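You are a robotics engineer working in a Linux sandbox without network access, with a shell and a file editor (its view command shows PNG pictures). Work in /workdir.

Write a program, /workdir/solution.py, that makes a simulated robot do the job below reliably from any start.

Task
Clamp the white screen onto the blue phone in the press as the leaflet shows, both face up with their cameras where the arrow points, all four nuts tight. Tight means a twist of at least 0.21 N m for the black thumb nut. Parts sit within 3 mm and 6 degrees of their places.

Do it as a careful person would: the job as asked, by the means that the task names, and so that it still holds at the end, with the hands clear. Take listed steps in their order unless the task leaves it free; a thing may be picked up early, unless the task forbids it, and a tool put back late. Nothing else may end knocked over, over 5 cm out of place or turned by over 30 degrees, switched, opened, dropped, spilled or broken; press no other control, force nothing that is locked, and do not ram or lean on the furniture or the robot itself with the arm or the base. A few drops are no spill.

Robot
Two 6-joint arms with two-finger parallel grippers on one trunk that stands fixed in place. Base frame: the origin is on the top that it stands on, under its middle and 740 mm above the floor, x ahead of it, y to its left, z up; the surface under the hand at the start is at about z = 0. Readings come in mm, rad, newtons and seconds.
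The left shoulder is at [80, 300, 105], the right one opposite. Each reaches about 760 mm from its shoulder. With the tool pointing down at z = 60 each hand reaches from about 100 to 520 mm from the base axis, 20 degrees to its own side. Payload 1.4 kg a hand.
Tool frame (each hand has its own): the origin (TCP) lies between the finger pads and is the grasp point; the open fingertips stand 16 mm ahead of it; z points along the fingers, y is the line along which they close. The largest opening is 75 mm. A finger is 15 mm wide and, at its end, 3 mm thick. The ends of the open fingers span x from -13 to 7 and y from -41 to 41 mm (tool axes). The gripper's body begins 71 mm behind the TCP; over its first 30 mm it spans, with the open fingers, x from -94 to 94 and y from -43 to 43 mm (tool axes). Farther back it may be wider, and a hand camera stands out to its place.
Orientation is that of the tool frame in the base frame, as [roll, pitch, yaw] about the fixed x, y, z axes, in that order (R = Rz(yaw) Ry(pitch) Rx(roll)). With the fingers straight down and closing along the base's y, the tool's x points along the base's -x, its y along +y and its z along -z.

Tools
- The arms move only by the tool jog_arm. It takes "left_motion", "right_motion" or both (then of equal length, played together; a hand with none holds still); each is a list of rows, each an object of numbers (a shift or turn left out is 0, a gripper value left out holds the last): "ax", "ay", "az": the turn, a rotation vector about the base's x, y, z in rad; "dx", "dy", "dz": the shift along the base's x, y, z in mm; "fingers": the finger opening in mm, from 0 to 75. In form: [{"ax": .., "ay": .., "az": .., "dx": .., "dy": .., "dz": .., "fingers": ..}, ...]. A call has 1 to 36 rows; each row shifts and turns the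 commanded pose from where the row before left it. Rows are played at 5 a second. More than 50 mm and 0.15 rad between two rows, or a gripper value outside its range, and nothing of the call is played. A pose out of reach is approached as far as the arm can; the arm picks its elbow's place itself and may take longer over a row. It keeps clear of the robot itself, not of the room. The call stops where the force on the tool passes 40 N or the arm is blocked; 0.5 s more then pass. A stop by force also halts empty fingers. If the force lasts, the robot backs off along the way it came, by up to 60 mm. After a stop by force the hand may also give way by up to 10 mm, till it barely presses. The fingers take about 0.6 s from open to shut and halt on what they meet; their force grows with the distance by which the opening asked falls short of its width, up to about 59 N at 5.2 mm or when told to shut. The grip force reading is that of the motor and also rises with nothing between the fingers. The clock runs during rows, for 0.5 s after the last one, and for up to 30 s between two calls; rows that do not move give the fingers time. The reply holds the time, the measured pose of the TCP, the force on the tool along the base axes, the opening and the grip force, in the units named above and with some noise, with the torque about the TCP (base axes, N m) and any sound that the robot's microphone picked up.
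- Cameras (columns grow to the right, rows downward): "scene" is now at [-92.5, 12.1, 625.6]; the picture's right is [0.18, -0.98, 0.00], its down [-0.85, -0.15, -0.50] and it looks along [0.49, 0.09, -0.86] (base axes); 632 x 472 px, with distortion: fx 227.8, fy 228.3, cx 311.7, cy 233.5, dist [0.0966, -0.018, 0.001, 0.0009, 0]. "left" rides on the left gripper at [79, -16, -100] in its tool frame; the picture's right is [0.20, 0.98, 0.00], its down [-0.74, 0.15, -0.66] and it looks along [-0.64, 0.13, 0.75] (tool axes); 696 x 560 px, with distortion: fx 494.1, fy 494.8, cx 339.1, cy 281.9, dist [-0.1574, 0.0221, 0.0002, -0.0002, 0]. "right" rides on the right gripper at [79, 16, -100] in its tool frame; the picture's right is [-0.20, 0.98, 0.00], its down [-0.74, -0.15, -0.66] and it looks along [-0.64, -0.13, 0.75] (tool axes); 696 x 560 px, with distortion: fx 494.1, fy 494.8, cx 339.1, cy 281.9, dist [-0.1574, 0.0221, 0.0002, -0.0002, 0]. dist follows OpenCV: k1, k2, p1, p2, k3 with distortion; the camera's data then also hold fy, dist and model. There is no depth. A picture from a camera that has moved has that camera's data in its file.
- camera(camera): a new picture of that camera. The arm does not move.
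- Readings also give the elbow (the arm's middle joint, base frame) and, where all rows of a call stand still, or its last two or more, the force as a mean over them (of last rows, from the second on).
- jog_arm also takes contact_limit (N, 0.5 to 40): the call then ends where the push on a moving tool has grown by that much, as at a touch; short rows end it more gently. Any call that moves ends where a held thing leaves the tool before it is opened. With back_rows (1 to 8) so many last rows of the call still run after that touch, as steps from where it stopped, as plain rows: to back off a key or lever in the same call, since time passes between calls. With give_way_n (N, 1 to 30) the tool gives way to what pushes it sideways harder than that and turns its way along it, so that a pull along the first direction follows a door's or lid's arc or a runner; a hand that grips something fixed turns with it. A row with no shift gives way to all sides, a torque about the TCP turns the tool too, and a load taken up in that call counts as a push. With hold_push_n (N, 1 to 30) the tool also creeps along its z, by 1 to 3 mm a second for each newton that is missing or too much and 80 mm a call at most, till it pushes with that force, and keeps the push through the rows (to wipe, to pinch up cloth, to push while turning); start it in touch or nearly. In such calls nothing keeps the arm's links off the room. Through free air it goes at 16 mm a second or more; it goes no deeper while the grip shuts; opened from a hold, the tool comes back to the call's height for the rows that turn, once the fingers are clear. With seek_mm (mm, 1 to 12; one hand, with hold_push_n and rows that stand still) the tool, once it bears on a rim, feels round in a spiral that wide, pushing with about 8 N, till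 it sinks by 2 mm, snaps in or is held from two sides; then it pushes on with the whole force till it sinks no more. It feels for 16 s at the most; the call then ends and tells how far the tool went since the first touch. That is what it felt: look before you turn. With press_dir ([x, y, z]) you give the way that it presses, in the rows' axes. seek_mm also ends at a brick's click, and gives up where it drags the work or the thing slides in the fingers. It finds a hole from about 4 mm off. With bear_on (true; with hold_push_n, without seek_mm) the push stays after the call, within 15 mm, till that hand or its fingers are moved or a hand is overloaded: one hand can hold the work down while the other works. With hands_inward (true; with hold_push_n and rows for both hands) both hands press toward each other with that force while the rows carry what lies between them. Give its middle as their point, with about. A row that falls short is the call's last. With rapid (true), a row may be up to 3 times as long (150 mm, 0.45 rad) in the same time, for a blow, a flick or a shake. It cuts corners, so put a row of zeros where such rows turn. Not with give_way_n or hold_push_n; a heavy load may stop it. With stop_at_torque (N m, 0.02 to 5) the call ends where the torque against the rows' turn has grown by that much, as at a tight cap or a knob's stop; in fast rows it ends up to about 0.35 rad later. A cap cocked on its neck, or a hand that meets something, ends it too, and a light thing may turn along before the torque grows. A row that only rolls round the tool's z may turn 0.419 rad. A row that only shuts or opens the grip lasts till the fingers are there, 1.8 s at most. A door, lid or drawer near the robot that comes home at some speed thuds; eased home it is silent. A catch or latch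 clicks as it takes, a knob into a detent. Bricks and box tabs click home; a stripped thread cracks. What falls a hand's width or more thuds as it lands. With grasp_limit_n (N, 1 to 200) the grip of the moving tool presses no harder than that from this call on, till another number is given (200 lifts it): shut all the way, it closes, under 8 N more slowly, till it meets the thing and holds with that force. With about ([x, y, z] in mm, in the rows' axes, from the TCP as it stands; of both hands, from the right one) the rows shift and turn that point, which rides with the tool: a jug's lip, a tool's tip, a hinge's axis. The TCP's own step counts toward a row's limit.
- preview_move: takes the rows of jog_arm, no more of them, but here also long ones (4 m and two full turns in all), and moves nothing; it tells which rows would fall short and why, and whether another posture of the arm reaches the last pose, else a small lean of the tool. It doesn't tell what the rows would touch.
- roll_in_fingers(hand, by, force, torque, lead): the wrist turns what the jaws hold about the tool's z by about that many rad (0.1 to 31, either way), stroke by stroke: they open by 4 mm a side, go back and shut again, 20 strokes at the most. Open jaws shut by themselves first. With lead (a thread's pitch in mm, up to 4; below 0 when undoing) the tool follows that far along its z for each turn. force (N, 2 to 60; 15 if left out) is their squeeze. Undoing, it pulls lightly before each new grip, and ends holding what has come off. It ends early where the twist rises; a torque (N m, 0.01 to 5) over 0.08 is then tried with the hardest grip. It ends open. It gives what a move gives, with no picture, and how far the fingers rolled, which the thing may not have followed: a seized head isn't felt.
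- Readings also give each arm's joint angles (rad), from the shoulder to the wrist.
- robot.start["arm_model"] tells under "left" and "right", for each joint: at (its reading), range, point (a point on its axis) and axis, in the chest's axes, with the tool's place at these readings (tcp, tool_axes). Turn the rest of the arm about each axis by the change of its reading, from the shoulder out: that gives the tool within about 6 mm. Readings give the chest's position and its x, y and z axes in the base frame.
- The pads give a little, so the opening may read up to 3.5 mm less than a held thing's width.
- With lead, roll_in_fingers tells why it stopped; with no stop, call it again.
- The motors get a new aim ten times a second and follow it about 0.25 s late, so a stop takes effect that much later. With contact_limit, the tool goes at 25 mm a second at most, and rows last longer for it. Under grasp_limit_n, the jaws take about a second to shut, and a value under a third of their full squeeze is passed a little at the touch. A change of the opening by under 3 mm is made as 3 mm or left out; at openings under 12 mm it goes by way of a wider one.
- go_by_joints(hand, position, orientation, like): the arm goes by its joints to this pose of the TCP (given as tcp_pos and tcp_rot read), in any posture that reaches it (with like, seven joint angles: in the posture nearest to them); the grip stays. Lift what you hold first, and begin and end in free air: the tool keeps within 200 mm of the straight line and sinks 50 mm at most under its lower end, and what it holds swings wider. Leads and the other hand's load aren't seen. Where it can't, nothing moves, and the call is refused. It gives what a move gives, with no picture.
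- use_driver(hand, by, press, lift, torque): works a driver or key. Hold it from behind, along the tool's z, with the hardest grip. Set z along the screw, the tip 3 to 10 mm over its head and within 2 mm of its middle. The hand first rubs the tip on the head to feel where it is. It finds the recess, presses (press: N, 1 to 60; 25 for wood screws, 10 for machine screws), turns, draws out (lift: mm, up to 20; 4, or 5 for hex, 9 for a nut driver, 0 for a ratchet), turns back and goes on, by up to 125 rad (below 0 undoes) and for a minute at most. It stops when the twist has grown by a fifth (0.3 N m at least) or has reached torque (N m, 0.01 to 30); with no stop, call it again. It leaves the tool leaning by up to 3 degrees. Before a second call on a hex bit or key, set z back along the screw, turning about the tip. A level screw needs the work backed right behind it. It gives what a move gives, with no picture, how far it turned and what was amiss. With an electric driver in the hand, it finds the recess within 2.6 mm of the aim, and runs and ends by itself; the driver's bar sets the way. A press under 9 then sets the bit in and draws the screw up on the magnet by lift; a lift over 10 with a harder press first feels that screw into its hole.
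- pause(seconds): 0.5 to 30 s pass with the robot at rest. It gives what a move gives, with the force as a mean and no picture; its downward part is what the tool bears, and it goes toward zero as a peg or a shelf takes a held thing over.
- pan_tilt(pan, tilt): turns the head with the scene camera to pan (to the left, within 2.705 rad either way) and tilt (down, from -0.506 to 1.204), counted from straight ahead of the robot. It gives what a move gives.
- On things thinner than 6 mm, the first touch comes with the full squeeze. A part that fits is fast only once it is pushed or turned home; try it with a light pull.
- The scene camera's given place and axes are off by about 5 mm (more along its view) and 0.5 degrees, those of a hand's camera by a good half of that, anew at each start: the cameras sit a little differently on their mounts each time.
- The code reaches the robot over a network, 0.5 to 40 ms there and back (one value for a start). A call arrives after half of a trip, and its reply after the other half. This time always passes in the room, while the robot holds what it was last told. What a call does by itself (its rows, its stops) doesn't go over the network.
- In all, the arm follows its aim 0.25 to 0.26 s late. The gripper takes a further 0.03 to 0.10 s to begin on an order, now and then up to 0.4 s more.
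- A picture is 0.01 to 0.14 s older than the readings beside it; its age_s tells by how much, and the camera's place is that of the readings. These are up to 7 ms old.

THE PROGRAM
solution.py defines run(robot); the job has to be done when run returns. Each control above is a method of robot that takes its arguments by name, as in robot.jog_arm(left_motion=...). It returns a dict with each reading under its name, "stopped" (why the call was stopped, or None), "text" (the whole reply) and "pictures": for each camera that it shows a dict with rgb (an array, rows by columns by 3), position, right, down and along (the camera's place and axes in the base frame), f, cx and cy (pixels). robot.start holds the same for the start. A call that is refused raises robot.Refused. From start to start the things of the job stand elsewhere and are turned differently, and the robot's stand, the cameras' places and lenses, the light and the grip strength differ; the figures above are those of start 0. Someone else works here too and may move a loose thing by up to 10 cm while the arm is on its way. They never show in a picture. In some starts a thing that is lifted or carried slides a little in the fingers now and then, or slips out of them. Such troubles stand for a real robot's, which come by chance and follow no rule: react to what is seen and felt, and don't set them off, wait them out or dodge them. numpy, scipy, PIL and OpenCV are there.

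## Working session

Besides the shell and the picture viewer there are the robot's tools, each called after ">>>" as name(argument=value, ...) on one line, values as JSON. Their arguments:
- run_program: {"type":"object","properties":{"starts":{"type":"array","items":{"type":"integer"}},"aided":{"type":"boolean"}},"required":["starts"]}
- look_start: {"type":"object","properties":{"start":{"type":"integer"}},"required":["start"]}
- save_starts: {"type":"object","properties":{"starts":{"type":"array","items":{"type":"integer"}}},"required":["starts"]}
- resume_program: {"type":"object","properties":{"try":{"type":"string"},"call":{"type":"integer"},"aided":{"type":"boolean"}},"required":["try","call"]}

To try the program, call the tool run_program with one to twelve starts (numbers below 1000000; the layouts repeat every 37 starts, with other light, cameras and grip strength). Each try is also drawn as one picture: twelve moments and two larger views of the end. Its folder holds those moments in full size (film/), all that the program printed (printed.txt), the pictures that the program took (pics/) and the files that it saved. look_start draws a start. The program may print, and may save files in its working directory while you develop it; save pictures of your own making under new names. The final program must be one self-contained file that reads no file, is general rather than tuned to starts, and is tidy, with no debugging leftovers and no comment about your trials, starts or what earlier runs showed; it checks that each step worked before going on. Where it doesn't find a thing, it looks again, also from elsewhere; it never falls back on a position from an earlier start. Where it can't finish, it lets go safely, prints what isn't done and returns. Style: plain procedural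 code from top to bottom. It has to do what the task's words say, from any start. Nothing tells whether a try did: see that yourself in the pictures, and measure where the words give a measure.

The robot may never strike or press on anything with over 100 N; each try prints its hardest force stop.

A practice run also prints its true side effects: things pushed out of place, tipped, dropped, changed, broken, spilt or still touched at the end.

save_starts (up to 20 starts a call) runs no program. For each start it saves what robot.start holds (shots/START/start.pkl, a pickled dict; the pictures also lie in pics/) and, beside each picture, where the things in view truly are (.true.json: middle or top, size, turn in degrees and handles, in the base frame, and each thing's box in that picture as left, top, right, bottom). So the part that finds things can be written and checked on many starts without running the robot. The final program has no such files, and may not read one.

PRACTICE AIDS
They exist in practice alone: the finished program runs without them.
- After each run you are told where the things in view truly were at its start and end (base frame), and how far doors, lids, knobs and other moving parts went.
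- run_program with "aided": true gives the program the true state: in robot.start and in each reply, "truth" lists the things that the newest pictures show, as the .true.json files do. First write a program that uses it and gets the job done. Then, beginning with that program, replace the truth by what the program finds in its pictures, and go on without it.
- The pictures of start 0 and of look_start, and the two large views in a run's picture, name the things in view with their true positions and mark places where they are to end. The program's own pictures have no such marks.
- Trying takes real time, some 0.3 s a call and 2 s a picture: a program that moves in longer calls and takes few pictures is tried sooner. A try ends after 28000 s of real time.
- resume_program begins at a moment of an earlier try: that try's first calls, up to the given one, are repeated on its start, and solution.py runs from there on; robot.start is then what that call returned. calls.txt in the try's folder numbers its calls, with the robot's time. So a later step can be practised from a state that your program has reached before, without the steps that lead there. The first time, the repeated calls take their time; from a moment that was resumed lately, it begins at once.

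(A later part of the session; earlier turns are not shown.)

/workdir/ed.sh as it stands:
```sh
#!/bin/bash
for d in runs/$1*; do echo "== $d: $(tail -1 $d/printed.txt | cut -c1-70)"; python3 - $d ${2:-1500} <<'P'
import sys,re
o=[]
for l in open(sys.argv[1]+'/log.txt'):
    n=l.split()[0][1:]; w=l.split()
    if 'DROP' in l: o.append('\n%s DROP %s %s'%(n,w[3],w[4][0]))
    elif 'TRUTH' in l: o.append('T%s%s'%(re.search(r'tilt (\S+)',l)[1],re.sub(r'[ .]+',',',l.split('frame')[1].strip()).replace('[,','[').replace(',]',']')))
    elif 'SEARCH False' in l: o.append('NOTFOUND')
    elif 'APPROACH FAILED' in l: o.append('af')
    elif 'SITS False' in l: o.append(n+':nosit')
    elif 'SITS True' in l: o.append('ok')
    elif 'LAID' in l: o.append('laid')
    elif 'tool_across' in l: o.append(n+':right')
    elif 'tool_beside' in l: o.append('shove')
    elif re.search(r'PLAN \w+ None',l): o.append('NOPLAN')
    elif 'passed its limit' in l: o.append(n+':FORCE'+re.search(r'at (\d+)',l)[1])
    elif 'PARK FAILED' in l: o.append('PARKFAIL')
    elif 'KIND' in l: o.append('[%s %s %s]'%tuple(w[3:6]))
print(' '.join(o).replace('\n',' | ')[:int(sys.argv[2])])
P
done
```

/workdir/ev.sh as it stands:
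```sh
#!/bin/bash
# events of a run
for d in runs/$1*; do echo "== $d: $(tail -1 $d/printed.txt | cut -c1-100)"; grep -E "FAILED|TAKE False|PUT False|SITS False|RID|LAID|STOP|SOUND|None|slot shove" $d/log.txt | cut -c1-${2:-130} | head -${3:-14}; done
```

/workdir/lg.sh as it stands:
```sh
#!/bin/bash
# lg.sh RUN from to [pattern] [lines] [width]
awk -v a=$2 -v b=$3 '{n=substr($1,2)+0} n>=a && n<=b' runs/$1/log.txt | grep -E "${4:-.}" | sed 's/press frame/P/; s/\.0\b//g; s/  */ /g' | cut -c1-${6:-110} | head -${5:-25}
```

>>> run_program(starts=[8,17,34,23,24,28,29,30,31,36,52,63])

```text
start 8: the program ran to its end; ended at 1117 s after 741 calls; force stops 0; side effects: none; picture: runs/032_start8/film.png
truly, at the start (base frame, mm): corner stop middle [216.0, -31.0, 7.0], turned -78.0 degrees; corner stop middle [278.0, 59.0, 7.0], turned -83.0 degrees; corner stop middle [215.0, 181.0, 7.0], turned -95.0 degrees; corner stop middle [168.0, 99.0, 7.0], turned -111.0 degrees; blue phone body middle [432.0, 178.0, 15.0], turned -80.0 degrees; white screen middle [447.0, 17.0, 12.0], turned -89.0 degrees; yellow foam pad middle [255.0, 308.0, 5.0], turned 177.0 degrees; red press plate middle [499.0, -381.0, 17.0], turned -171.0 degrees; rubber spring middle [198.0, -129.0, 6.0], turned 149.0 degrees; rubber spring middle [346.0, -560.0, 6.0], turned 99.0 degrees; rubber spring middle [193.0, -385.0, 6.0], turned -110.0 degrees; rubber spring middle [396.0, -502.0, 6.0], turned 9.0 degrees; black thumb nut middle [341.0, -289.0, 7.0], turned 116.0 degrees; black thumb nut middle [201.0, -243.0, 7.0], turned -61.0 degrees; black thumb nut middle [311.0, -368.0, 7.0], turned -123.0 degrees; leaflet middle [612.0, 5.0, 133.0], turned -88.0 degrees
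truly, at the end (base frame, mm): corner stop middle [356.0, -141.0, 22.0], turned -92.0 degrees; corner stop middle [294.0, -13.0, 22.0], turned 90.0 degrees; corner stop middle [294.0, -141.0, 22.0], turned -177.0 degrees; white screen middle [324.0, -77.0, 24.0], turned -90.0 degrees; yellow foam pad middle [324.0, -78.0, 30.0], turned 90.0 degrees; red press plate middle [325.0, -78.0, 52.0], turned -90.0 degrees; rubber spring middle [290.0, -175.0, 46.0], turned -158.0 degrees; rubber spring middle [359.0, 20.0, 46.0], turned -157.0 degrees; rubber spring middle [290.0, 20.0, 46.0], turned 119.0 degrees; black thumb nut middle [290.0, -176.0, 59.0], turned -71.0 degrees; black thumb nut middle [290.0, 20.0, 59.0], turned -125.0 degrees; black thumb nut middle [360.0, 20.0, 59.0], turned -142.0 degrees; black thumb nut middle [360.0, -176.0, 59.0], turned 83.0 degrees; leaflet middle [612.0, 5.0, 133.0], turned -88.0 degrees
real 761 0.53 0.57 0.54 0.56
Done: the screen is clamped on the phone and all four nuts are tight.

start 17: the program ran to its end; ended at 1058 s after 703 calls; force stops 0; side effects: none; picture: runs/032_start17/film.png
truly, at the start (base frame, mm): corner stop middle [122.0, -110.0, 7.0], turned 176.0 degrees; corner stop middle [349.0, 190.0, 7.0], turned 151.0 degrees; corner stop middle [197.0, -129.0, 7.0], turned 110.0 degrees; corner stop middle [497.0, 96.0, 7.0], turned 173.0 degrees; blue phone body middle [342.0, 83.0, 4.0], turned -80.0 degrees; white screen middle [439.0, -136.0, 12.0], turned -98.0 degrees; yellow foam pad middle [302.0, 293.0, 5.0], turned 134.0 degrees; red press plate middle [405.0, -404.0, 17.0], turned 71.0 degrees; rubber spring middle [440.0, -568.0, 6.0], turned 150.0 degrees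; rubber spring middle [104.0, -527.0, 6.0], turned 127.0 degrees; rubber spring middle [154.0, -285.0, 6.0], turned -94.0 degrees; rubber spring middle [216.0, -260.0, 6.0], turned -65.0 degrees; black thumb nut middle [364.0, -629.0, 7.0], turned 1.0 degrees; black thumb nut middle [253.0, -513.0, 7.0], turned -138.0 degrees; black thumb nut middle [300.0, -678.0, 7.0], turned 36.0 degrees; black thumb nut middle [283.0, -612.0, 7.0], turned -16.0 degrees
truly, at the end (base frame, mm): corner stop middle [356.0, -241.0, 22.0], turned -93.0 degrees; corner stop middle [356.0, -113.0, 22.0], turned 0.0 degrees; corner stop middle [294.0, -241.0, 22.0], turned -177.0 degrees; corner stop middle [294.0, -113.0, 22.0], turned 90.0 degrees; blue phone body middle [324.0, -177.0, 19.0], turned -90.0 degrees; white screen middle [326.0, -177.0, 24.0], turned -90.0 degrees; yellow foam pad middle [326.0, -177.0, 30.0], turned 91.0 degrees; red press plate middle [326.0, -177.0, 51.0], turned -90.0 degrees; rubber spring middle [361.0, -80.0, 46.0], turned 142.0 degrees; rubber spring middle [361.0, -275.0, 46.0], turned -67.0 degrees; rubber spring middle [291.0, -276.0, 46.0], turned -105.0 degrees; rubber spring middle [291.0, -79.0, 47.0], turned 36.0 degrees; black thumb nut middle [360.0, -80.0, 59.0], turned 40.0 degrees; black thumb nut middle [360.0, -276.0, 59.0], turned 5.0 degrees; black thumb nut middle [290.0, -80.0, 59.0], turned -92.0 degrees; black thumb nut middle [290.0, -276.0, 59.0], turned 165.0 degrees
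real 726 0.48 0.55 0.58 0.52
Done: the screen is clamped on the phone and all four nuts are tight.

start 34: the program ran to its end; ended at 1100 s after 766 calls; force stops 0; side effects: none; picture: runs/032_start34/film.png
truly, at the start (base frame, mm): corner stop middle [182.0, 123.0, 7.0], turned 122.0 degrees; corner stop middle [433.0, 473.0, 7.0], turned 65.0 degrees; corner stop middle [473.0, 102.0, 7.0], turned -35.0 degrees; corner stop middle [239.0, 233.0, 7.0], turned -101.0 degrees; blue phone body middle [415.0, 358.0, 15.0], turned -82.0 degrees; white screen middle [419.0, 210.0, 9.0], turned -92.0 degrees; yellow foam pad middle [415.0, 564.0, 5.0], turned -8.0 degrees; red press plate middle [426.0, -173.0, 17.0], turned 105.0 degrees; rubber spring middle [258.0, -187.0, 6.0], turned 130.0 degrees; rubber spring middle [230.0, -301.0, 6.0], turned -43.0 degrees; rubber spring middle [318.0, -243.0, 6.0], turned -145.0 degrees; rubber spring middle [421.0, -333.0, 6.0], turned 81.0 degrees; black thumb nut middle [174.0, -225.0, 7.0], turned -114.0 degrees; black thumb nut middle [247.0, 0.0, 7.0], turned -46.0 degrees; black thumb nut middle [257.0, -130.0, 7.0], turned -28.0 degrees; black thumb nut middle [84.0, -42.0, 7.0], turned 128.0 degrees
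truly, at the end (base frame, mm): corner stop middle [294.0, 187.0, 22.0], turned 90.0 degrees; corner stop middle [294.0, 58.0, 22.0], turned -179.0 degrees; red press plate middle [325.0, 122.0, 51.0], turned 90.0 degrees; rubber spring middle [360.0, 221.0, 46.0], turned -172.0 degrees; black thumb nut middle [290.0, 24.0, 59.0], turned 91.0 degrees; black thumb nut middle [360.0, 220.0, 59.0], turned -139.0 degrees; black thumb nut middle [360.0, 24.0, 59.0], turned -122.0 degrees; black thumb nut middle [290.0, 220.0, 59.0], turned -10.0 degrees; leaflet middle [618.0, 164.0, 133.0], turned -91.0 degrees
real 744 0.50 0.60 0.61 0.50
Done: the screen is clamped on the phone and all four nuts are tight.

start 23: the program ran to its end; ended at 995 s after 642 calls; force stops 0; side effects: none; picture: runs/032_start23/film.png
truly, at the start (base frame, mm): corner stop middle [303.0, 36.0, 7.0], turned -134.0 degrees; corner stop middle [126.0, 2.0, 7.0], turned 106.0 degrees; corner stop middle [214.0, -73.0, 7.0], turned -163.0 degrees; corner stop middle [213.0, 45.0, 7.0], turned -146.0 degrees; blue phone body middle [453.0, 57.0, 15.0], turned -82.0 degrees; white screen middle [439.0, -162.0, 11.0], turned -97.0 degrees; yellow foam pad middle [439.0, 247.0, 5.0], turned -37.0 degrees; red press plate middle [439.0, -587.0, 17.0], turned -91.0 degrees; rubber spring middle [244.0, -261.0, 6.0], turned 3.0 degrees; rubber spring middle [347.0, -641.0, 6.0], turned -155.0 degrees; rubber spring middle [294.0, -339.0, 6.0], turned -62.0 degrees; rubber spring middle [235.0, -327.0, 6.0], turned 75.0 degrees; black thumb nut middle [192.0, -133.0, 7.0], turned 3.0 degrees; black thumb nut middle [398.0, -357.0, 7.0], turned 180.0 degrees; black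 thumb nut middle [106.0, -536.0, 7.0], turned -81.0 degrees; leaflet middle [610.0, -154.0, 133.0], turned -89.0 degrees
truly, at the end (base frame, mm): corner stop middle [356.0, -114.0, 22.0], turned 1.0 degrees; corner stop middle [294.0, -114.0, 22.0], turned 87.0 degrees; corner stop middle [294.0, -242.0, 22.0], turned -180.0 degrees; corner stop middle [356.0, -242.0, 22.0], turned -90.0 degrees; yellow foam pad middle [324.0, -177.0, 30.0], turned -90.0 degrees; red press plate middle [325.0, -178.0, 51.0], turned -90.0 degrees; rubber spring middle [360.0, -79.0, 46.0], turned 128.0 degrees; rubber spring middle [290.0, -80.0, 46.0], turned 81.0 degrees; rubber spring middle [360.0, -275.0, 46.0], turned -65.0 degrees; rubber spring middle [290.0, -276.0, 46.0], turned -151.0 degrees; black thumb nut middle [360.0, -276.0, 59.0], turned 153.0 degrees; black thumb nut middle [290.0, -276.0, 59.0], turned 9.0 degrees; black thumb nut middle [360.0, -80.0, 59.0], turned -133.0 degrees; black thumb nut middle [290.0, -80.0, 59.0], turned -85.0 degrees; leaflet middle [610.0, -154.0, 133.0], turned -89.0 degrees
real 686 0.59 0.46 0.75 0.49
Done: the screen is clamped on the phone and all four nuts are tight.

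start 24: the program ran to its end; ended at 999 s after 704 calls; force stops 0; side effects: none; picture: runs/032_start24/film.png
truly, at the start (base frame, mm): corner stop middle [177.0, -123.0, 7.0], turned 22.0 degrees; corner stop middle [256.0, 116.0, 7.0], turned 64.0 degrees; corner stop middle [503.0, 101.0, 7.0], turned 157.0 degrees; corner stop middle [343.0, 132.0, 7.0], turned -75.0 degrees; blue phone body middle [322.0, 13.0, 8.0], turned -101.0 degrees; white screen middle [457.0, -103.0, 12.0], turned -89.0 degrees; yellow foam pad middle [113.0, 105.0, 5.0], turned -2.0 degrees; red press plate middle [415.0, -391.0, 17.0], turned -104.0 degrees; rubber spring middle [207.0, -59.0, 6.0], turned -120.0 degrees; rubber spring middle [180.0, -638.0, 6.0], turned 78.0 degrees; rubber spring middle [471.0, -540.0, 6.0], turned 128.0 degrees; black thumb nut middle [186.0, -334.0, 7.0], turned 96.0 degrees; black thumb nut middle [408.0, -198.0, 7.0], turned 83.0 degrees; black thumb nut middle [270.0, -527.0, 7.0], turned -150.0 degrees; leaflet middle [608.0, -164.0, 133.0], turned -89.0 degrees
truly, at the end (base frame, mm): corner stop middle [356.0, -113.0, 22.0], turned -1.0 degrees; corner stop middle [294.0, -241.0, 22.0], turned -177.0 degrees; corner stop middle [294.0, -113.0, 22.0], turned 90.0 degrees; corner stop middle [356.0, -241.0, 22.0], turned -92.0 degrees; white screen middle [326.0, -177.0, 24.0], turned -90.0 degrees; red press plate middle [325.0, -178.0, 52.0], turned 90.0 degrees; rubber spring middle [360.0, -79.0, 46.0], turned 143.0 degrees; black thumb nut middle [290.0, -275.0, 59.0], turned 174.0 degrees; black thumb nut middle [290.0, -80.0, 59.0], turned 70.0 degrees; black thumb nut middle [360.0, -276.0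, 59.0], turned -64.0 degrees; black thumb nut middle [360.0, -80.0, 59.0], turned -90.0 degrees; leaflet middle [608.0, -164.0, 133.0], turned -89.0 degrees
real 692 0.80 0.50 0.53 0.48
Done: the screen is clamped on the phone and all four nuts are tight.

start 28: the program ran to its end; ended at 1125 s after 766 calls; force stops 0; side effects: none; picture: runs/032_start28/film.png
truly, at the start (base frame, mm): corner stop middle [205.0, -10.0, 7.0], turned 10.0 degrees; corner stop middle [298.0, 227.0, 7.0], turned -94.0 degrees; corner stop middle [234.0, -126.0, 7.0], turned -138.0 degrees; corner stop middle [188.0, 208.0, 7.0], turned 143.0 degrees; blue phone body middle [364.0, 148.0, 4.0], turned -86.0 degrees; white screen middle [443.0, -5.0, 12.0], turned -75.0 degrees; yellow foam pad middle [283.0, 365.0, 5.0], turned 15.0 degrees; red press plate middle [431.0, -446.0, 17.0], turned 67.0 degrees; rubber spring middle [395.0, -220.0, 6.0], turned 17.0 degrees; rubber spring middle [252.0, -202.0, 6.0], turned -12.0 degrees; rubber spring middle [458.0, -232.0, 6.0], turned 60.0 degrees; rubber spring middle [421.0, -102.0, 6.0], turned 60.0 degrees; black thumb nut middle [295.0, -323.0, 7.0], turned 119.0 degrees; black thumb nut middle [149.0, -164.0, 7.0], turned 139.0 degrees; leaflet middle [619.0, -77.0, 133.0], turned -90.0 degrees
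truly, at the end (base frame, mm): corner stop middle [294.0, -14.0, 22.0], turned 88.0 degrees; corner stop middle [294.0, -142.0, 22.0], turned 180.0 degrees; red press plate middle [324.0, -78.0, 51.0], turned 90.0 degrees; rubber spring middle [360.0, 21.0, 46.0], turned -7.0 degrees; rubber spring middle [360.0, -175.0, 46.0], turned 83.0 degrees; black thumb nut middle [360.0, 20.0, 59.0], turned 70.0 degrees; black thumb nut middle [360.0, -176.0, 59.0], turned -125.0 degrees; black thumb nut middle [290.0, -176.0, 59.0], turned -65.0 degrees; black thumb nut middle [290.0, 20.0, 59.0], turned 106.0 degrees; leaflet middle [619.0, -77.0, 133.0], turned -90.0 degrees
real 764 0.56 0.56 0.52 0.63
Done: the screen is clamped on the phone and all four nuts are tight.

start 29: the program ran to its end; ended at 1181 s after 769 calls; force stops 0; side effects: none; picture: runs/032_start29/film.png
truly, at the start (base frame, mm): corner stop middle [327.0, 207.0, 7.0], turned 9.0 degrees; corner stop middle [188.0, 52.0, 7.0], turned -62.0 degrees; corner stop middle [213.0, 221.0, 7.0], turned 173.0 degrees; blue phone body middle [289.0, 309.0, 4.0], turned -103.0 degrees; white screen middle [418.0, 131.0, 12.0], turned -90.0 degrees; yellow foam pad middle [178.0, 485.0, 5.0], turned -75.0 degrees; red press plate middle [233.0, -222.0, 17.0], turned -55.0 degrees; rubber spring middle [397.0, -30.0, 6.0], turned -108.0 degrees; rubber spring middle [125.0, 96.0, 6.0], turned 164.0 degrees; rubber spring middle [218.0, -64.0, 6.0], turned 146.0 degrees; black thumb nut middle [382.0, -126.0, 7.0], turned -136.0 degrees; black thumb nut middle [460.0, -239.0, 7.0], turned -151.0 degrees; black thumb nut middle [127.0, -17.0, 7.0], turned 22.0 degrees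; leaflet middle [568.0, 71.0, 133.0], turned -89.0 degrees
truly, at the end (base frame, mm): corner stop middle [244.0, 8.0, 22.0], turned -180.0 degrees; red press plate middle [275.0, 72.0, 51.0], turned 90.0 degrees; rubber spring middle [310.0, 170.0, 46.0], turned 171.0 degrees; black thumb nut middle [310.0, -26.0, 59.0], turned 60.0 degrees; black thumb nut middle [240.0, -26.0, 59.0], turned 53.0 degrees; black thumb nut middle [240.0, 170.0, 59.0], turned -31.0 degrees; black thumb nut middle [310.0, 170.0, 59.0], turned 66.0 degrees; leaflet middle [568.0, 71.0, 133.0], turned -89.0 degrees
real 749 0.51 0.47 0.46 0.57
Done: the screen is clamped on the phone and all four nuts are tight.

start 30: the program ran to its end; ended at 1149 s after 721 calls; force stops 0; side effects: none; picture: runs/032_start30/film.png
truly, at the start (base frame, mm): corner stop middle [223.0, 326.0, 7.0], turned -17.0 degrees; corner stop middle [179.0, 164.0, 7.0], turned -65.0 degrees; corner stop middle [236.0, 222.0, 7.0], turned 50.0 degrees; blue phone body middle [347.0, 247.0, 4.0], turned -103.0 degrees; white screen middle [444.0, 22.0, 9.0], turned -85.0 degrees; yellow foam pad middle [378.0, 406.0, 5.0], turned 115.0 degrees; red press plate middle [514.0, -364.0, 17.0], turned -146.0 degrees; rubber spring middle [105.0, -118.0, 6.0], turned -106.0 degrees; rubber spring middle [150.0, -49.0, 6.0], turned 52.0 degrees; rubber spring middle [190.0, -253.0, 6.0], turned -75.0 degrees; rubber spring middle [249.0, -59.0, 6.0], turned 128.0 degrees; black thumb nut middle [232.0, 87.0, 7.0], turned 136.0 degrees; black thumb nut middle [250.0, -247.0, 7.0], turned -89.0 degrees; black thumb nut middle [120.0, -163.0, 7.0], turned -175.0 degrees; leaflet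 middle [605.0, -2.0, 133.0], turned -86.0 degrees
truly, at the end (base frame, mm): corner stop middle [294.0, 87.0, 22.0], turned 90.0 degrees; corner stop middle [295.0, -41.0, 22.0], turned -180.0 degrees; red press plate middle [324.0, 22.0, 51.0], turned -90.0 degrees; rubber spring middle [359.0, 121.0, 46.0], turned -120.0 degrees; rubber spring middle [360.0, -75.0, 46.0], turned 172.0 degrees; black thumb nut middle [290.0, 120.0, 59.0], turned -57.0 degrees; black thumb nut middle [360.0, -76.0, 59.0], turned 171.0 degrees; black thumb nut middle [360.0, 120.0, 59.0], turned -178.0 degrees; black thumb nut middle [290.0, -75.0, 59.0], turned -92.0 degrees; leaflet middle [605.0, -2.0, 133.0], turned -86.0 degrees
real 738 0.64 0.55 0.65 0.88
Done: the screen is clamped on the phone and all four nuts are tight.

start 31: the program ran to its end; ended at 1038 s after 694 calls; force stops 0; side effects: none; picture: runs/032_start31/film.png
truly, at the start (base frame, mm): corner stop middle [410.0, 65.0, 7.0], turned 7.0 degrees; corner stop middle [137.0, 178.0, 7.0], turned -120.0 degrees; corner stop middle [195.0, 181.0, 7.0], turned -137.0 degrees; blue phone body middle [442.0, 344.0, 15.0], turned -92.0 degrees; white screen middle [450.0, 201.0, 12.0], turned -91.0 degrees; yellow foam pad middle [132.0, 441.0, 5.0], turned -48.0 degrees; red press plate middle [434.0, -114.0, 17.0], turned 89.0 degrees; rubber spring middle [200.0, -21.0, 6.0], turned -3.0 degrees; rubber spring middle [184.0, -200.0, 6.0], turned -25.0 degrees; rubber spring middle [255.0, 147.0, 6.0], turned -24.0 degrees; rubber spring middle [264.0, -39.0, 6.0], turned 147.0 degrees; black thumb nut middle [328.0, -56.0, 7.0], turned 171.0 degrees; black thumb nut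 middle [113.0, 114.0, 7.0], turned -16.0 degrees; black thumb nut middle [282.0, -185.0, 7.0], turned 108.0 degrees; black thumb nut middle [440.0, -303.0, 7.0], turned -2.0 degrees; leaflet middle [615.0, 138.0, 133.0], turned -92.0 degrees
truly, at the end (base frame, mm): corner stop middle [294.0, 59.0, 22.0], turned -177.0 degrees; corner stop middle [294.0, 187.0, 22.0], turned 90.0 degrees; red press plate middle [325.0, 123.0, 52.0], turned 90.0 degrees; rubber spring middle [360.0, 221.0, 46.0], turned -175.0 degrees; black thumb nut middle [360.0, 220.0, 59.0], turned -157.0 degrees; black thumb nut middle [290.0, 220.0, 59.0], turned -64.0 degrees; black thumb nut middle [290.0, 24.0, 59.0], turned -16.0 degrees; black thumb nut middle [360.0, 24.0, 59.0], turned -28.0 degrees; leaflet middle [615.0, 138.0, 133.0], turned -92.0 degrees
real 713 0.50 0.54 0.45 0.81
Done: the screen is clamped on the phone and all four nuts are tight.

start 36: the program ran to its end; ended at 1099 s after 691 calls; force stops 0; side effects: none; picture: runs/032_start36/film.png
truly, at the start (base frame, mm): corner stop middle [425.0, -92.0, 7.0], turned 52.0 degrees; corner stop middle [137.0, 94.0, 7.0], turned -156.0 degrees; corner stop middle [473.0, 384.0, 7.0], turned 154.0 degrees; blue phone body middle [365.0, 238.0, 4.0], turned -75.0 degrees; white screen middle [459.0, 99.0, 12.0], turned -90.0 degrees; yellow foam pad middle [299.0, 454.0, 5.0], turned 20.0 degrees; red press plate middle [445.0, -338.0, 17.0], turned -82.0 degrees; rubber spring middle [155.0, -40.0, 6.0], turned -83.0 degrees; rubber spring middle [440.0, -17.0, 6.0], turned -157.0 degrees; rubber spring middle [169.0, -329.0, 6.0], turned -124.0 degrees; rubber spring middle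 [157.0, -153.0, 6.0], turned -5.0 degrees; black thumb nut middle [381.0, -171.0, 7.0], turned 149.0 degrees; black thumb nut middle [219.0, -67.0, 7.0], turned 174.0 degrees; black thumb nut middle [203.0, 34.0, 7.0], turned 142.0 degrees; black thumb nut middle [308.0, -414.0, 7.0], turned 103.0 degrees; leaflet middle [621.0, 24.0, 133.0], turned -89.0 degrees
truly, at the end (base frame, mm): corner stop middle [295.0, -41.0, 22.0], turned -180.0 degrees; corner stop middle [295.0, 87.0, 22.0], turned 90.0 degrees; red press plate middle [326.0, 22.0, 51.0], turned -90.0 degrees; rubber spring middle [360.0, 121.0, 46.0], turned -142.0 degrees; rubber spring middle [360.0, -76.0, 46.0], turned 19.0 degrees; black thumb nut middle [360.0, -76.0, 59.0], turned -170.0 degrees; black thumb nut middle [360.0, 120.0, 59.0], turned -8.0 degrees; black thumb nut middle [290.0, 120.0, 59.0], turned 128.0 degrees; black thumb nut middle [290.0, -76.0, 59.0], turned -50.0 degrees; leaflet middle [621.0, 24.0, 133.0], turned -89.0 degrees
real 750 0.46 0.49 0.55 0.48
Done: the screen is clamped on the phone and all four nuts are tight.

start 52: the program ran to its end; ended at 1245 s after 884 calls; force stops 0; side effects: none; picture: runs/032_start52/film.png
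truly, at the start (base frame, mm): corner stop middle [285.0, 265.0, 7.0], turned -110.0 degrees; corner stop middle [310.0, 335.0, 7.0], turned -11.0 degrees; corner stop middle [168.0, 248.0, 7.0], turned 57.0 degrees; corner stop middle [97.0, 153.0, 7.0], turned -57.0 degrees; blue phone body middle [438.0, 142.0, 15.0], turned -100.0 degrees; white screen middle [422.0, -9.0, 10.0], turned -86.0 degrees; yellow foam pad middle [325.0, 150.0, 5.0], turned -74.0 degrees; red press plate middle [424.0, -375.0, 17.0], turned -80.0 degrees; rubber spring middle [167.0, -187.0, 6.0], turned -138.0 degrees; rubber spring middle [220.0, 49.0, 6.0], turned 7.0 degrees; rubber spring middle [175.0, -130.0, 6.0], turned 6.0 degrees; rubber spring middle [471.0, -204.0, 6.0], turned 99.0 degrees; black thumb nut middle [257.0, -334.0, 7.0], turned -36.0 degrees; black thumb nut middle [218.0, -266.0, 7.0], turned -68.0 degrees; black thumb nut middle [239.0, -103.0, 7.0], turned -108.0 degrees; black thumb nut middle [194.0, -512.0, 7.0], turned 68.0 degrees
truly, at the end (base frame, mm): corner stop middle [294.0, -13.0, 22.0], turned 89.0 degrees; corner stop middle [294.0, -141.0, 22.0], turned -180.0 degrees; corner stop middle [356.0, -13.0, 22.0], turned 1.0 degrees; corner stop middle [356.0, -142.0, 22.0], turned -92.0 degrees; blue phone body middle [326.0, -77.0, 19.0], turned -90.0 degrees; white screen middle [325.0, -77.0, 24.0], turned -90.0 degrees; yellow foam pad middle [326.0, -76.0, 30.0], turned -90.0 degrees; red press plate middle [325.0, -77.0, 51.0], turned -90.0 degrees; rubber spring middle [291.0, -176.0, 46.0], turned -84.0 degrees; rubber spring middle [360.0, -175.0, 46.0], turned 105.0 degrees; rubber spring middle [290.0, 21.0, 47.0], turned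 68.0 degrees; black thumb nut middle [290.0, 20.0, 59.0], turned 79.0 degrees; black thumb nut middle [360.0, -176.0, 59.0], turned 122.0 degrees; black thumb nut middle [360.0, 20.0, 59.0], turned 169.0 degrees; black thumb nut middle [290.0, -176.0, 59.0], turned -103.0 degrees; leaflet middle [600.0, 3.0, 133.0], turned -89.0 degrees
real 945 0.52 0.48 0.70 0.51
Done: the screen is clamped on the phone and all four nuts are tight.

start 63: the program ran to its end; ended at 980 s after 644 calls; force stops 0; side effects: none; picture: runs/032_start63/film.png
truly, at the start (base frame, mm): corner stop middle [230.0, -52.0, 7.0], turned 93.0 degrees; corner stop middle [302.0, 111.0, 7.0], turned -44.0 degrees; corner stop middle [209.0, -142.0, 7.0], turned -178.0 degrees; corner stop middle [231.0, 7.0, 7.0], turned -87.0 degrees; blue phone body middle [452.0, 29.0, 15.0], turned -96.0 degrees; white screen middle [471.0, -117.0, 12.0], turned -90.0 degrees; yellow foam pad middle [437.0, 192.0, 5.0], turned 142.0 degrees; red press plate middle [455.0, -446.0, 17.0], turned -90.0 degrees; rubber spring middle [362.0, -397.0, 6.0], turned -47.0 degrees; rubber spring middle [289.0, -634.0, 6.0], turned -38.0 degrees; rubber spring middle [225.0, -290.0, 6.0], turned 140.0 degrees; black thumb nut middle [154.0, -466.0, 7.0], turned 71.0 degrees; black thumb nut middle [182.0, -225.0, 7.0], turned -133.0 degrees; black thumb nut middle [169.0, -328.0, 7.0], turned -143.0 degrees; black thumb nut middle [121.0, -580.0, 7.0], turned 10.0 degrees; leaflet middle [619.0, -177.0, 133.0], turned -90.0 degrees
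truly, at the end (base frame, mm): corner stop middle [294.0, -113.0, 22.0], turned 90.0 degrees; corner stop middle [356.0, -113.0, 22.0], turned 0.0 degrees; corner stop middle [294.0, -241.0, 22.0], turned -177.0 degrees; corner stop middle [356.0, -241.0, 22.0], turned -90.0 degrees; blue phone body middle [324.0, -177.0, 19.0], turned -90.0 degrees; white screen middle [325.0, -177.0, 24.0], turned -90.0 degrees; yellow foam pad middle [324.0, -176.0, 30.0], turned 90.0 degrees; red press plate middle [324.0, -178.0, 52.0], turned -90.0 degrees; rubber spring middle [359.0, -79.0, 46.0], turned 54.0 degrees; rubber spring middle [289.0, -79.0, 47.0], turned 41.0 degrees; rubber spring middle [361.0, -276.0, 46.0], turned 172.0 degrees; rubber spring middle [291.0, -276.0, 46.0], turned -172.0 degrees; black thumb nut middle [360.0, -276.0, 59.0], turned 178.0 degrees; black thumb nut middle [290.0, -80.0, 59.0], turned 173.0 degrees; black thumb nut middle [360.0, -80.0, 59.0], turned 172.0 degrees; black thumb nut middle [290.0, -276.0, 59.0], turned -11.0 degrees
real 695 0.51 0.52 0.54 0.47
Done: the screen is clamped on the phone and all four nuts are tight.
```

```bash
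cd /workdir; ./ev.sh 032 110 8 | head -70; cp -r src src_bak4; cat src/55_see*
```

```text
== runs/032_start17: Done: the screen is clamped on the phone and all four nuts are tight.
[306 p94]   STOP jog_arm stopped in row 5 (right hand): the held thing left the tool; the commanded pose is no
[308 p94] RID None
[308 p94] TAKE False gap 25.5 grip 0.1
[313 p96]   STOP jog_arm None ["right hand out of reach, approached as far as the arm can: row 3 (row 3: the a
[314 p96] APPROACH FAILED
[314 p96] TAKE False gap 35.3 grip 0.1
[336 p103] PUT False
[354 p109] PUT False
== runs/032_start23: Done: the screen is clamped on the phone and all four nuts are tight.
== runs/032_start24: Done: the screen is clamped on the phone and all four nuts are tight.
[132 p43] APPROACH FAILED
[132 p43] TAKE False gap 75.2 grip 0.0
== runs/032_start28: Done: the screen is clamped on the phone and all four nuts are tight.
[259 p81] PUT False
[309 p98] PUT False
[366 p116] PUT False
== runs/032_start29: Done: the screen is clamped on the phone and all four nuts are tight.
[121 p42] APPROACH FAILED
[121 p42] TAKE False gap 39.3 grip 0.1
[121 p42] PLAN stop left slot None cost 4.0 seat [-6.5, -2.0, -1.57, 0.0, 0.0] gap 45 at (197.9 49.5 -1.8 y-62
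[123 p43] APPROACH FAILED
[123 p43] TAKE False gap 45.2 grip 0.1
[259 p76] PUT False
[259 p76] PUT False
[259 p76] PUT False
== runs/032_start30: Done: the screen is clamped on the phone and all four nuts are tight.
[276 p87] PUT False
[279 p88] PUT False
[367 p114]   STOP jog_arm stopped in row 4 (right hand): the held thing left the tool; the commanded pose is n
[367 p114] TRAVEL FAILED right (360.2 -76.8 99.1 y-134.9 t172.9)
[367 p114] PUT False
[367 p114] PUT False
[367 p114] PUT False
[369 p114] RID None
== runs/032_start31: Done: the screen is clamped on the phone and all four nuts are tight.
[104 p37] APPROACH FAILED
[104 p37] TAKE False gap 45.2 grip 0.1
[106 p38] APPROACH FAILED
[106 p38] TAKE False gap 45.2 grip 0.1
[263 p82] SITS False spring
== runs/032_start34: Done: the screen is clamped on the phone and all four nuts are tight.
[179 p54] APPROACH FAILED
[179 p54] TAKE False gap 75.0 grip 0.0
[372 p110] APPROACH FAILED
[372 p110] TAKE False gap 46.5 grip 0.0
== runs/032_start36: Done: the screen is clamped on the phone and all four nuts are tight.
== runs/032_start52: Done: the screen is clamped on the phone and all four nuts are tight.
[105 p37] APPROACH FAILED
[105 p37] TAKE False gap 45.2 grip 0.0
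[107 p38] APPROACH FAILED
[107 p38] TAKE False gap 45.2 grip 0.1
[124 p41] LAID
[124 p41] RID None
[127 p42] APPROACH FAILED
[127 p42] TAKE False gap 39.1 grip 0.0
== runs/032_start63: Done: the screen is clamped on the phone and all four nuts are tight.
== runs/032_start8: Done: the screen is clamped on the phone and all four nuts are tight.
[401 p121] PLAN nut right slot None cost 5.8 seat [0.0, 0.0, 0.0, -0.13, 0.1] gap 46 at (113.8 -382.1 1.4 y0.1
[404 p122]   STOP jog_arm None ["right hand out of reach, approached as far as the arm can: row 2 (row 2: the 
[405 p122] APPROACH FAILED
[405 p122] TAKE False gap 45.6 grip 0.1
[405 p122] PLAN nut right slot None cost 10.0 seat [0.0, 0.0, 0.0, -0.13, 0.1] gap 46 at (111.7 -379.9 1.9 y0.
[408 p123]   STOP jog_arm None ["right hand out of reach, approached as far as the arm can: row 2 (row 2: the 
[409 p123] APPROACH FAILED
[409 p123] TAKE False gap 45.6 grip 0.1

# ---------------------------------------------------------------- looking


def view_of(picture):
    axes = np.array([picture["right"], picture["down"], picture["along"]]).T
    return dict(img=cv2.GaussianBlur(picture["rgb"].astype(np.float32), (0, 0), 0.7), f=picture["f"], fy=picture["fy"],
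                cx=picture["cx"], cy=picture["cy"], dist=np.array(picture["dist"], float),
                cam=pose(picture["position"], Rotation.from_matrix(axes).as_matrix()),
                free=np.ones(picture["rgb"].shape[:2], np.uint8))


def snap(camera):
    return view_of(S["robot"].camera(camera=camera)["pictures"][camera])


def with_grey_table(view, camera):
    if camera not in S["table"]:
        S["table"][camera] = table_colour(view)
    view["img"] *= (150 / S["table"][camera]).astype(np.float32)
    return view


def paint_out(view, mask, points):
    """Clears the convex hull of these points in a mask."""
    X = apply(inv(view["cam"]), points)
    X = np.linspace(X[:, None], X[None], 7).reshape(-1, 3)
    X = X[X[:, 2] > 0.55 * np.linalg.norm(X[:, :2], axis=1)]
    if len(X) > 2:
        cv2.fillConvexPoly(mask, cv2.convexHull(np.round(project(view, X)).astype(np.int32)), 0)


def corners_of(T, low, high):
    return apply(T, [(x, y, z) for x in (low[0], high[0]) for y in (low[1], high[1]) for z in (low[2], high[2])])


def paint_out_balls(view, mask, balls):
    for centre, radius in zip(apply(inv(view["cam"]), balls[:, :3]), balls[:, 3]):
        if centre[2] > radius:
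            across = np.cross(centre, (0, 1, 0))
            ring = centre + circle(radius * 1.15 + 3, n=12) @ unit([across, np.cross(centre, across)])
            cv2.fillConvexPoly(mask, cv2.convexHull(np.round(project(view, ring)).astype(np.int32)), 0)


def free_of_robot(view):
    """The pixels of a hand's picture in which neither the arms nor the mast show."""
    mask = view["free"].copy()
    for hand in HANDS:
        balls = arm_balls(hand, joints_now(hand)[None], gripper_balls(hand, gap_of(hand)))[0]
        foot = S["arm"][hand]["shoulder"][0]
        column = [(*foot[:2], z, 46) for z in (30, 70, 110, 150)]
        paint_out_balls(view, mask, np.vstack([balls[:2] if hand == view["hand"] else balls, column]))
        paint_out(view, mask, corners_of(pose(foot * (1, 1, 0)), (-42, -106, 0), (42, 106, 12)))
    beam = [(*apply(MAST, (0, 0, z)), 21) for z in range(15, 350, 20)]
    paint_out_balls(view, mask, np.array([(0, 0, 20, 48), (0, 0, 50, 42), (0, 0, 85, 34)] + beam))
    return mask


def look(hand):
    view = snap(hand)
    view.update(hand=hand, reading=reading_of(hand), cam=tool_of(hand) @ S["mount"][hand])
    view["free"] = free_of_gripper(view, S["mount"][hand], gap_of(hand))
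    return with_grey_table(view, hand)


def measure_mount(hand):
    """Finds how the camera sits on the gripper from the outlines of the fingers."""
    nominal = nominal_mount(hand)
    G = carried(inv(pose(nominal[:3, 3])))
    info, T = G.T @ spread(2.5, 2.5, 3.5, 0.25, 0.25, 0.25) @ G, np.eye(4)
    for k, gap in enumerate((75, 50, 25)):
        set_fingers(hand, gap)
        view, model, mean = snap(hand), finger_model(gap_of(hand)), T
        view["cam"], view["free"][440:] = nominal, 0
        if k == 0:
            T = fit(view, model, slid_to_edges(view, model, T, 28)[1], info, (12, 8, 6, 4), mean=mean)["T"]
        found = fit(view, model, T, info, (3, 2, 2), mean=mean)
        T, info = found["T"], info + found["info"]
    S["mount"][hand] = inv(T) @ nominal
    free = free_of_gripper(view, S["mount"][hand], 75)
    S["lens"][hand] = dict(view, free=cv2.erode(free, np.ones((51, 51), np.uint8), borderValue=0))


def in_the_way(leaving=None):
    """The models and poses of all that may hide a part."""
    return [(PRESS, press_pose())] + models_of(part for part in S["parts"] if part is not leaving)


def table_mask(view):
    """The pixels in which a loose part may show. One that has gone astray may lie on placed parts of other kinds."""
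    mask = free_of_robot(view)
    paint_out(view, mask, corners_of(S["leaflet"] @ LEAFLET_FACE, (-216, -4, -1), (216, 310, 6)))
    for part in S["parts"]:
        kind = KINDS[part["kind"]]
        if part is S["held"] or (part["placed"] and S["astray"] in (None, part["kind"])):
            paint_out(view, mask, corners_of(part["T"], kind["low"] - 2, kind["high"] + 2))
        elif part["placed"] and part["kind"] == "plate" and S["astray"] == "nut":
            paint_out(view, mask, apply(part["T"], KNOB))
    return mask


def on_bench(X):
    x, y = np.abs(apply(inv(press_pose()), np.c_[np.atleast_2d(X)[:, :2], np.zeros(len(np.atleast_2d(X)))]).T[:2])
    return (x < WALLS[0] - 10) & (y < WALLS[1] - 10)


def footprint(view, kind, T):
    """The pixels that a part covers."""
    mask = np.ones_like(view["free"])
    model = KINDS[kind]["model"]
    if kind == "stop":
        for low, high in (((-7, -7, 0), (8, 8, 14)), ((-21, -6, 0), (0, 3, 13)), ((-6, -21, 0), (3, 0, 13))):
            paint_out(view, mask, corners_of(T, low, high))
    else:
        cv2.fillConvexPoly(mask, cv2.convexHull(np.round(pixels_of(view, apply(T, model["X"]))).astype(np.int32)), 0)
    return 1 - mask


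# Per kind: the height and the areas of its patch of colour, and the patch's place along the part's x.
PATCHES = {"plate": (5, 5000, 45000, 0), "pad": (8, 2500, 12000, 0), "screen": (11, 1500, 8500, -2),
           "phone": (14, 1200, 4000, -15), "nut": (7, 350, 4000, 0), "stop": (7, 300, 4000, 0), "spring": (7, 120, 1500, 0)}
KNOB = np.vstack([at_height(circle(r, n=12), z) for r, z in ((11, PLATE_TOP), (17, 13), (17, 35))])


def usual_guesses(view, kind, blob):
    """Poses that a part may have where this patch of colour is, and how far it may be off them."""
    x, y = blob["at"]
    if kind in ("phone", "screen"):
        height, _, _, offset = PATCHES[kind]
        rolls = [pose((0, 0, 0), turn([np.radians(a), 0, 0])) for a in (0, -12, 12, -21, 21)]
        return ([flat(x, y, height, blob["yaw"] + a) @ roll @ pose((-offset, 0, -KINDS[kind]["high"][2]))
                 for a in (0, np.pi) for roll in rolls], spread(20, 20, 10, 15, 6, 15))
    if kind == "stop":
        return ([flat(x, y, 0, a) @ flat(3.5, 3.5) for a in np.arange(24) * np.pi / 12], spread(15, 15, 2.5, 0.7, 0.7, 15))
    if kind in ROUND:
        return [flat(x, y)], spread(15, 15, 2.5, 0.7, 0.7, 0.5)
    return [flat(x, y, 0, blob["yaw"] + np.radians(a)) for a in (0, -8, 8, -20, 20)], spread(40, 40, 4, 1.5, 1.5, 15)


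def seen_at(view, kind, blob, z):
    """Where the middle of a patch of colour is, if it is at the height z."""
    eye = view["cam"][:3, 3]
    way = np.r_[blob["at"], PATCHES[kind][0]] - eye
    return eye + way * (z - eye[2]) / way[2]


def levels_under(view, kind, blob):
    """The heights of the things that a part may lie on if it shows in this patch."""
    P = press_pose()
    tops = [(P, (120, 60, SLAB_TOP))] + [(part["T"], KINDS[part["kind"]]["high"]) for part in S["parts"]
                                         if part["kind"] not in (*SMALL, kind)]
    tops += [] if kind in SMALL else [(P, (70, 37, 28))] + [(P, (30, 10, POST_TOP))] * (kind == "plate")
    levels = []
    for T, high in sorted(tops, key=lambda top: -top[0][2, 3] - top[1][2]):
        level = T[2, 3] + high[2]
        inside = (high - np.abs(apply(inv(T), seen_at(view, kind, blob, level + 6))))[:2].min()
        levels += [level] * bool(inside > -KINDS[kind]["high"][1] - 5)
        if inside > 12 and kind in SMALL:
            return levels
    return levels + [0]


def fallen_guesses(view, kind, blob):
    """Poses in which a part may have come to rest after a fall, and how far it may be off them."""
    rests, yaws = [(0, 0), (0.3, 0), (-0.3, 0), (0, 0.2), (0, -0.2)], blob["yaw"] + np.array([0, np.pi])
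    if kind in SMALL:
        rests = [(0, 0), (0, 0.5), (0, np.pi / 2)] + [(0, -0.5), (0.5, 0), (-0.5, 0), (-np.pi / 2, 0)] * (kind == "stop")
        yaws = np.arange(16) * np.pi / 8
    middle = np.array((-3.5, -3.5, 7) if kind == "stop" else (PATCHES[kind][3], 0, KINDS[kind]["high"][2] / 2))
    guesses = []
    for level in levels_under(view, kind, blob):
        for rest in rests:
            T = pose(R=turn([*rest, 0])) @ pose(-middle)
            at = seen_at(view, kind, blob, level - lowest_of(dict(kind=kind, T=T)))
            guesses += [flat(*at, yaw) @ T for yaw in (yaws if any(rest) or kind not in ROUND else [0])]
    return guesses, spread(8, 8, 8, 10, 10, 0.5 if kind in ROUND else 15)


def fit_blob(view, kind, blob, mask, guesser=usual_guesses):
    guesses, prior = guesser(view, kind, blob)
    scale = view["f"] / np.linalg.norm(np.r_[blob["at"], 0] - view["cam"][:3, 3])
    small, model = kind in SMALL, KINDS[kind]["model"]
    shift = int(np.clip(scale * (max(blob["size"][0] / 2 - 12, 4) if small else 30), 6, 70))
    reaches = (6, 4, 3, 2, 2) if small else (14, 9, 6, 4, 3, 2, 2)
    keep = (3 if small else 5) + len(guesses) // 25
    found = dict(best_fit(view, model, guesses, prior, shift, reaches, [(PRESS, press_pose())], keep), kind=kind)
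    if found["match"] < (0.76 if kind in ("stop", "nut", "phone") else 0.7):
        return None
    if on_press(found) and (guesser is usual_guesses or middle_of(found)[2] < SLAB_TOP - 2):
        return None
    i = visible_edges(view, model, found["T"], [] if small else [(PRESS, press_pose())])[0]
    whole = dict(view, free=np.ones((3000, 3000), np.uint8), cx=view["cx"] + 1000, cy=view["cy"] + 1000)
    shown = len(i) / len(visible_edges(whole, model, found["T"])[0])
    covered = footprint(view, kind, found["T"])
    filled = mask[(covered > 0) & (view["free"] > 0)].mean() if kind not in ("phone", "screen") else 1
    if shown < (0.8 if small else 0.45) or filled < (0.7 if small else 0.6):
        return None
    found["match"] -= 0.04 * (guesser is not usual_guesses)
    return dict(found, covered=covered, worth=found["match"] + 0.4 * (shown - 1) - view["f"] / scale / 1500)


def spot_group(view, group, masks, left):
    """The parts of these kinds, alike in colour, that show in the pixels that are left; it takes theirs away."""
    colour, spotted = KINDS[group[0]]["colour"], []
    height, least, most = PATCHES[group[0]][0], min(PATCHES[k][1] for k in group), max(PATCHES[k][2] for k in group)
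    patches = cv2.morphologyEx(masks[colour] * left[colour], cv2.MORPH_OPEN, np.ones((3, 3), np.uint8))
    for blob in blobs(view, patches, height, least, most):
        sight = np.r_[blob["at"], 0] - view["cam"][:3, 3]
        if not on_bench(blob["at"]) or np.linalg.norm(sight) > 600 or not mask_at(left[colour] | ~patches, blob["pixel"]):
            continue
        kinds = [kind for kind in group if PATCHES[kind][1] < blob["area"] < PATCHES[kind][2]]
        fits = list(filter(None, (fit_blob(view, kind, blob, masks[colour]) for kind in kinds)))
        if S["astray"] in kinds and np.linalg.norm(sight) < 420 and all(f["match"] < 0.93 for f in fits):
            fits += filter(None, [fit_blob(view, S["astray"], blob, masks[colour], fallen_guesses)])
        best = max(fits, key=lambda f: f["match"], default=None)
        if best and left[colour][best["covered"] > 0].mean() > 0.4:
            spotted.append(best)
            left[colour][cv2.dilate(best["covered"], np.ones((7, 7), np.uint8)) > 0] = 0
            if best["kind"] == "plate":
                paint_out(view, left["dark"], apply(best["T"], KNOB))
    return spotted


def spot_parts(view):
    """The loose parts that a hand's picture shows. Small ones that hide each other show in a second round."""
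    masks, allowed = {colour: coloured(view, colour) for colour in ("dark", "red", "yellow", "green")}, table_mask(view)
    left, spotted = {colour: allowed.copy() for colour in masks}, []
    for group in (["plate"], ["phone", "screen"], ["pad"], ["nut", "stop"], ["spring"]):
        if any(count_placed(kind) < KINDS[kind]["count"] for kind in group):
            found = spot_group(view, group, masks, left)
            spotted += found + (spot_group(view, group, masks, left) if found and group[0] in SMALL else [])
    return spotted
```

```bash
cd /workdir; ./ed.sh 031 900; cat pat.py; ./lg.sh 031_start10 190 260 'PLAN|DROP|TRUTH|SEARCH|FORGET|APPROACH|TAKE' 30 150
```

```text
== runs/031_start10: Not done: putting in place: phone, screen, pad, plate, spring, nut; ti
ok ok ok af  | 130 DROP stop f T0[-35,-170,7]  | 146 DROP stop f T0[-17,-105,7]  | 162 DROP stop f T0[-9,-92,7] ok [stop True 186]  | 198 DROP phone f T0[-146,111,15] T20[-48,76,14] NOPLAN NOPLAN NOPLAN NOPLAN NOPLAN NOPLAN NOPLAN NOPLAN NOPLAN NOPLAN NOPLAN [phone False 312]
== runs/031_start12: TypeError: <lambda>() got an unexpected keyword argument 'any_colour'
 | 49 DROP stop f T90[38,-17,30] 54:nosit 56:right af 58:right laid T0[-114,-148,7] ok  | 104 DROP stop f T0[-14,-129,7]  | 121 DROP stop f T90[-47,13,26] NOTFOUND ok 262:right
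== runs/031_start6: TypeError: <lambda>() got an unexpected keyword argument 'any_colour'
 | 67 DROP stop f T180[-39,-255,7] af 98:right laid 115:right T90[-35,-133,15]
== runs/031_start7: Done: the screen is clamped on the phone and all four nuts are tight.
 | 70 DROP stop r  | 84 DROP stop r ok  | 121 DROP stop f T0[-2,-148,7] ok ok ok [stop True 188]  | 208 DROP phone s ok [phone True 200] shove  | 238 DROP screen r ok [screen True 238]  | 281 DROP pad f T0[-230,122,16] ok [pad True 263]  | 320 DROP plate f T8[260,79,24] ok [plate True 291]  | 360 DROP spring f T0[370,-51,6] ok  | 404 DROP spring s 413:nosit af  | 427 DROP spring r T0[99,-35,46] NOTFOUND ok ok ok [spring True 474]  | 566 DROP nut f T180[-71,-19,47] 571:nosit  | 586 DROP nut f T180[-75,-13,47]  | 604 DROP nut f T0[-78,10,47] 609:nosit ok ok ok ok [nut True 569]
from dv import *
# pat.py RUN x,y,z(press frame) radius n...
X=np.array(list(map(float,sys.argv[2].split(',')))); r=int(sys.argv[3]); ims=[]
for n in sys.argv[4:]:
    v=loadv(f'runs/{sys.argv[1]}/st/p{n}.pkl'); im=cropat(v,apply(press_pose(),X),r,160/r,gamma=0.7); cv2.putText(im,n,(5,20),0,0.6,(0,255,255),2); ims.append(im)
sheet(ims,'v/s.png',4)
[195 p64] TAKE True gap 58.7 grip 24.7
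[198 p64] DROP phone follow P (-120.7 100.4 89.1 y4.7 t7.6) gap 0
[200 p64] FORGET phone
[202 p65] TRUTH phone [331, 73, 15] tilt 0 P [-146. 111. 15.]
[202 p65] SEARCH True ['(330.9 74.3 9.5 y-44.3 t0.7)']
[202 p65] PLAN phone left slot 0 cost 2.4 seat [0, 0, 0, 0.39, 0] gap 75 at (330.9 74.3 9.5 y-44.3 t0.7)
[212 p68] TAKE True gap 58.2 grip 24.6
[215 p68] FORGET phone
[217 p69] TRUTH phone [376, -21, 14] tilt 20 P [-48. 76. 14.]
[217 p69] SEARCH True ['(375.2 -22.7 8.5 y-44.7 t19.7)']
[217 p69] PLAN phone None
[217 p69] FORGET phone
[219 p70] SEARCH True ['(377.1 -21.7 7.3 y-44.7 t19.8)']
[219 p70] PLAN phone None
[219 p70] FORGET phone
[221 p71] SEARCH True ['(376.1 -22.8 7.6 y-44.9 t19.8)']
[221 p71] PLAN phone None
[221 p71] FORGET phone
[223 p72] SEARCH True ['(376 -22.8 7.5 y-44.9 t19.9)']
[223 p72] PLAN phone None
[223 p72] FORGET phone
[225 p73] SEARCH True ['(376.2 -22.9 7.7 y-44.9 t19.9)']
[225 p73] PLAN phone None
[225 p73] FORGET phone
[227 p74] SEARCH True ['(375.8 -22.7 7.5 y-44.8 t19.8)']
[227 p74] PLAN phone None
[227 p74] FORGET phone
[229 p75] SEARCH True ['(375.9 -22.7 7.5 y-44.8 t19.8)']
[229 p75] PLAN phone None
[229 p75] FORGET phone
```

```bash
cd /workdir; ./lg.sh 031_start10 202 217 '' 30 170; python pat.py 031_start10 -48,76,14 200 65 67 68 69
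```

```text
[202 p65] TRUTH phone [331, 73, 15] tilt 0 P [-146. 111. 15.]
[202 p65] press right 0.93 1268 (356.2 -108.1 0 y-44.9 t0)
[202 p65] spot phone1.00@330,74 screen0.88@425,3 pad1.00@132,49
[202 p65] SEARCH True ['(330.9 74.3 9.5 y-44.3 t0.7)']
[202 p65] PLAN phone left slot 0 cost 2.4 seat [0, 0, 0, 0.39, 0] gap 75 at (330.9 74.3 9.5 y-44.3 t0.7)
[205 p66] press left 0.83 739 (356.2 -108.3 0 y-44.9 t0)
[205 p66] refit screen 0.96 664 d [ 0.4 -0.8 -1.2 0.2 0.2 -0.1]
[205 p66] refit phone 1.00 2016 d [ 1.2 -1. -0. 0.8 0.2 -0.3]
[206 p66] settle True [ 0.7 -0.8 -0.8 -0.4 0.2 0.2] F [-0.5 0.6 1.7]
[207 p67] refit phone 1.00 2437 d [ 0.1 -0.7 -0.3 0.1 -0.1 -0.1]
[208 p67] settle True [-0.5 0.2 -1.2 0.1 0.3 0.1] F [ 2.4 -1. 0.4]
[209 p67] mv 1 miss [-0.4 -0.7 0.8 -0.1 0.1 0. ] F [1.1 0.1 1.3]
[212 p68] refit phone 0.99 2458 d [-0. -0. 0.1 0. 0. 0.1]
[212 p68] TAKE True gap 58.2 grip 24.6
[213 p68] STOP jog_arm stopped in row 6 (left hand): the held thing left the tool; the commanded pose is now the measured one []
[213 p68] TRAVEL FAILED left (352.9 -105 100.2 y135 t157.5)
[213 p68] PUT False
[213 p68] PUT False
[213 p68] PUT False
[215 p68] FORGET phone
[215 p68] RID None
[217 p69] TRUTH phone [376, -21, 14] tilt 20 P [-48. 76. 14.]
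[217 p69] press left 0.83 1597 (356.2 -108.3 0 y-44.9 t0)
[217 p69] spot phone1.00@375,-22 nut1.00@221,-326 nut1.00@357,-235 nut0.99@472,-311 spring1.00@508,-182
[217 p69] SEARCH True ['(375.2 -22.7 8.5 y-44.7 t19.7)']
[217 p69] PLAN phone None
[217 p69] FORGET phone
```

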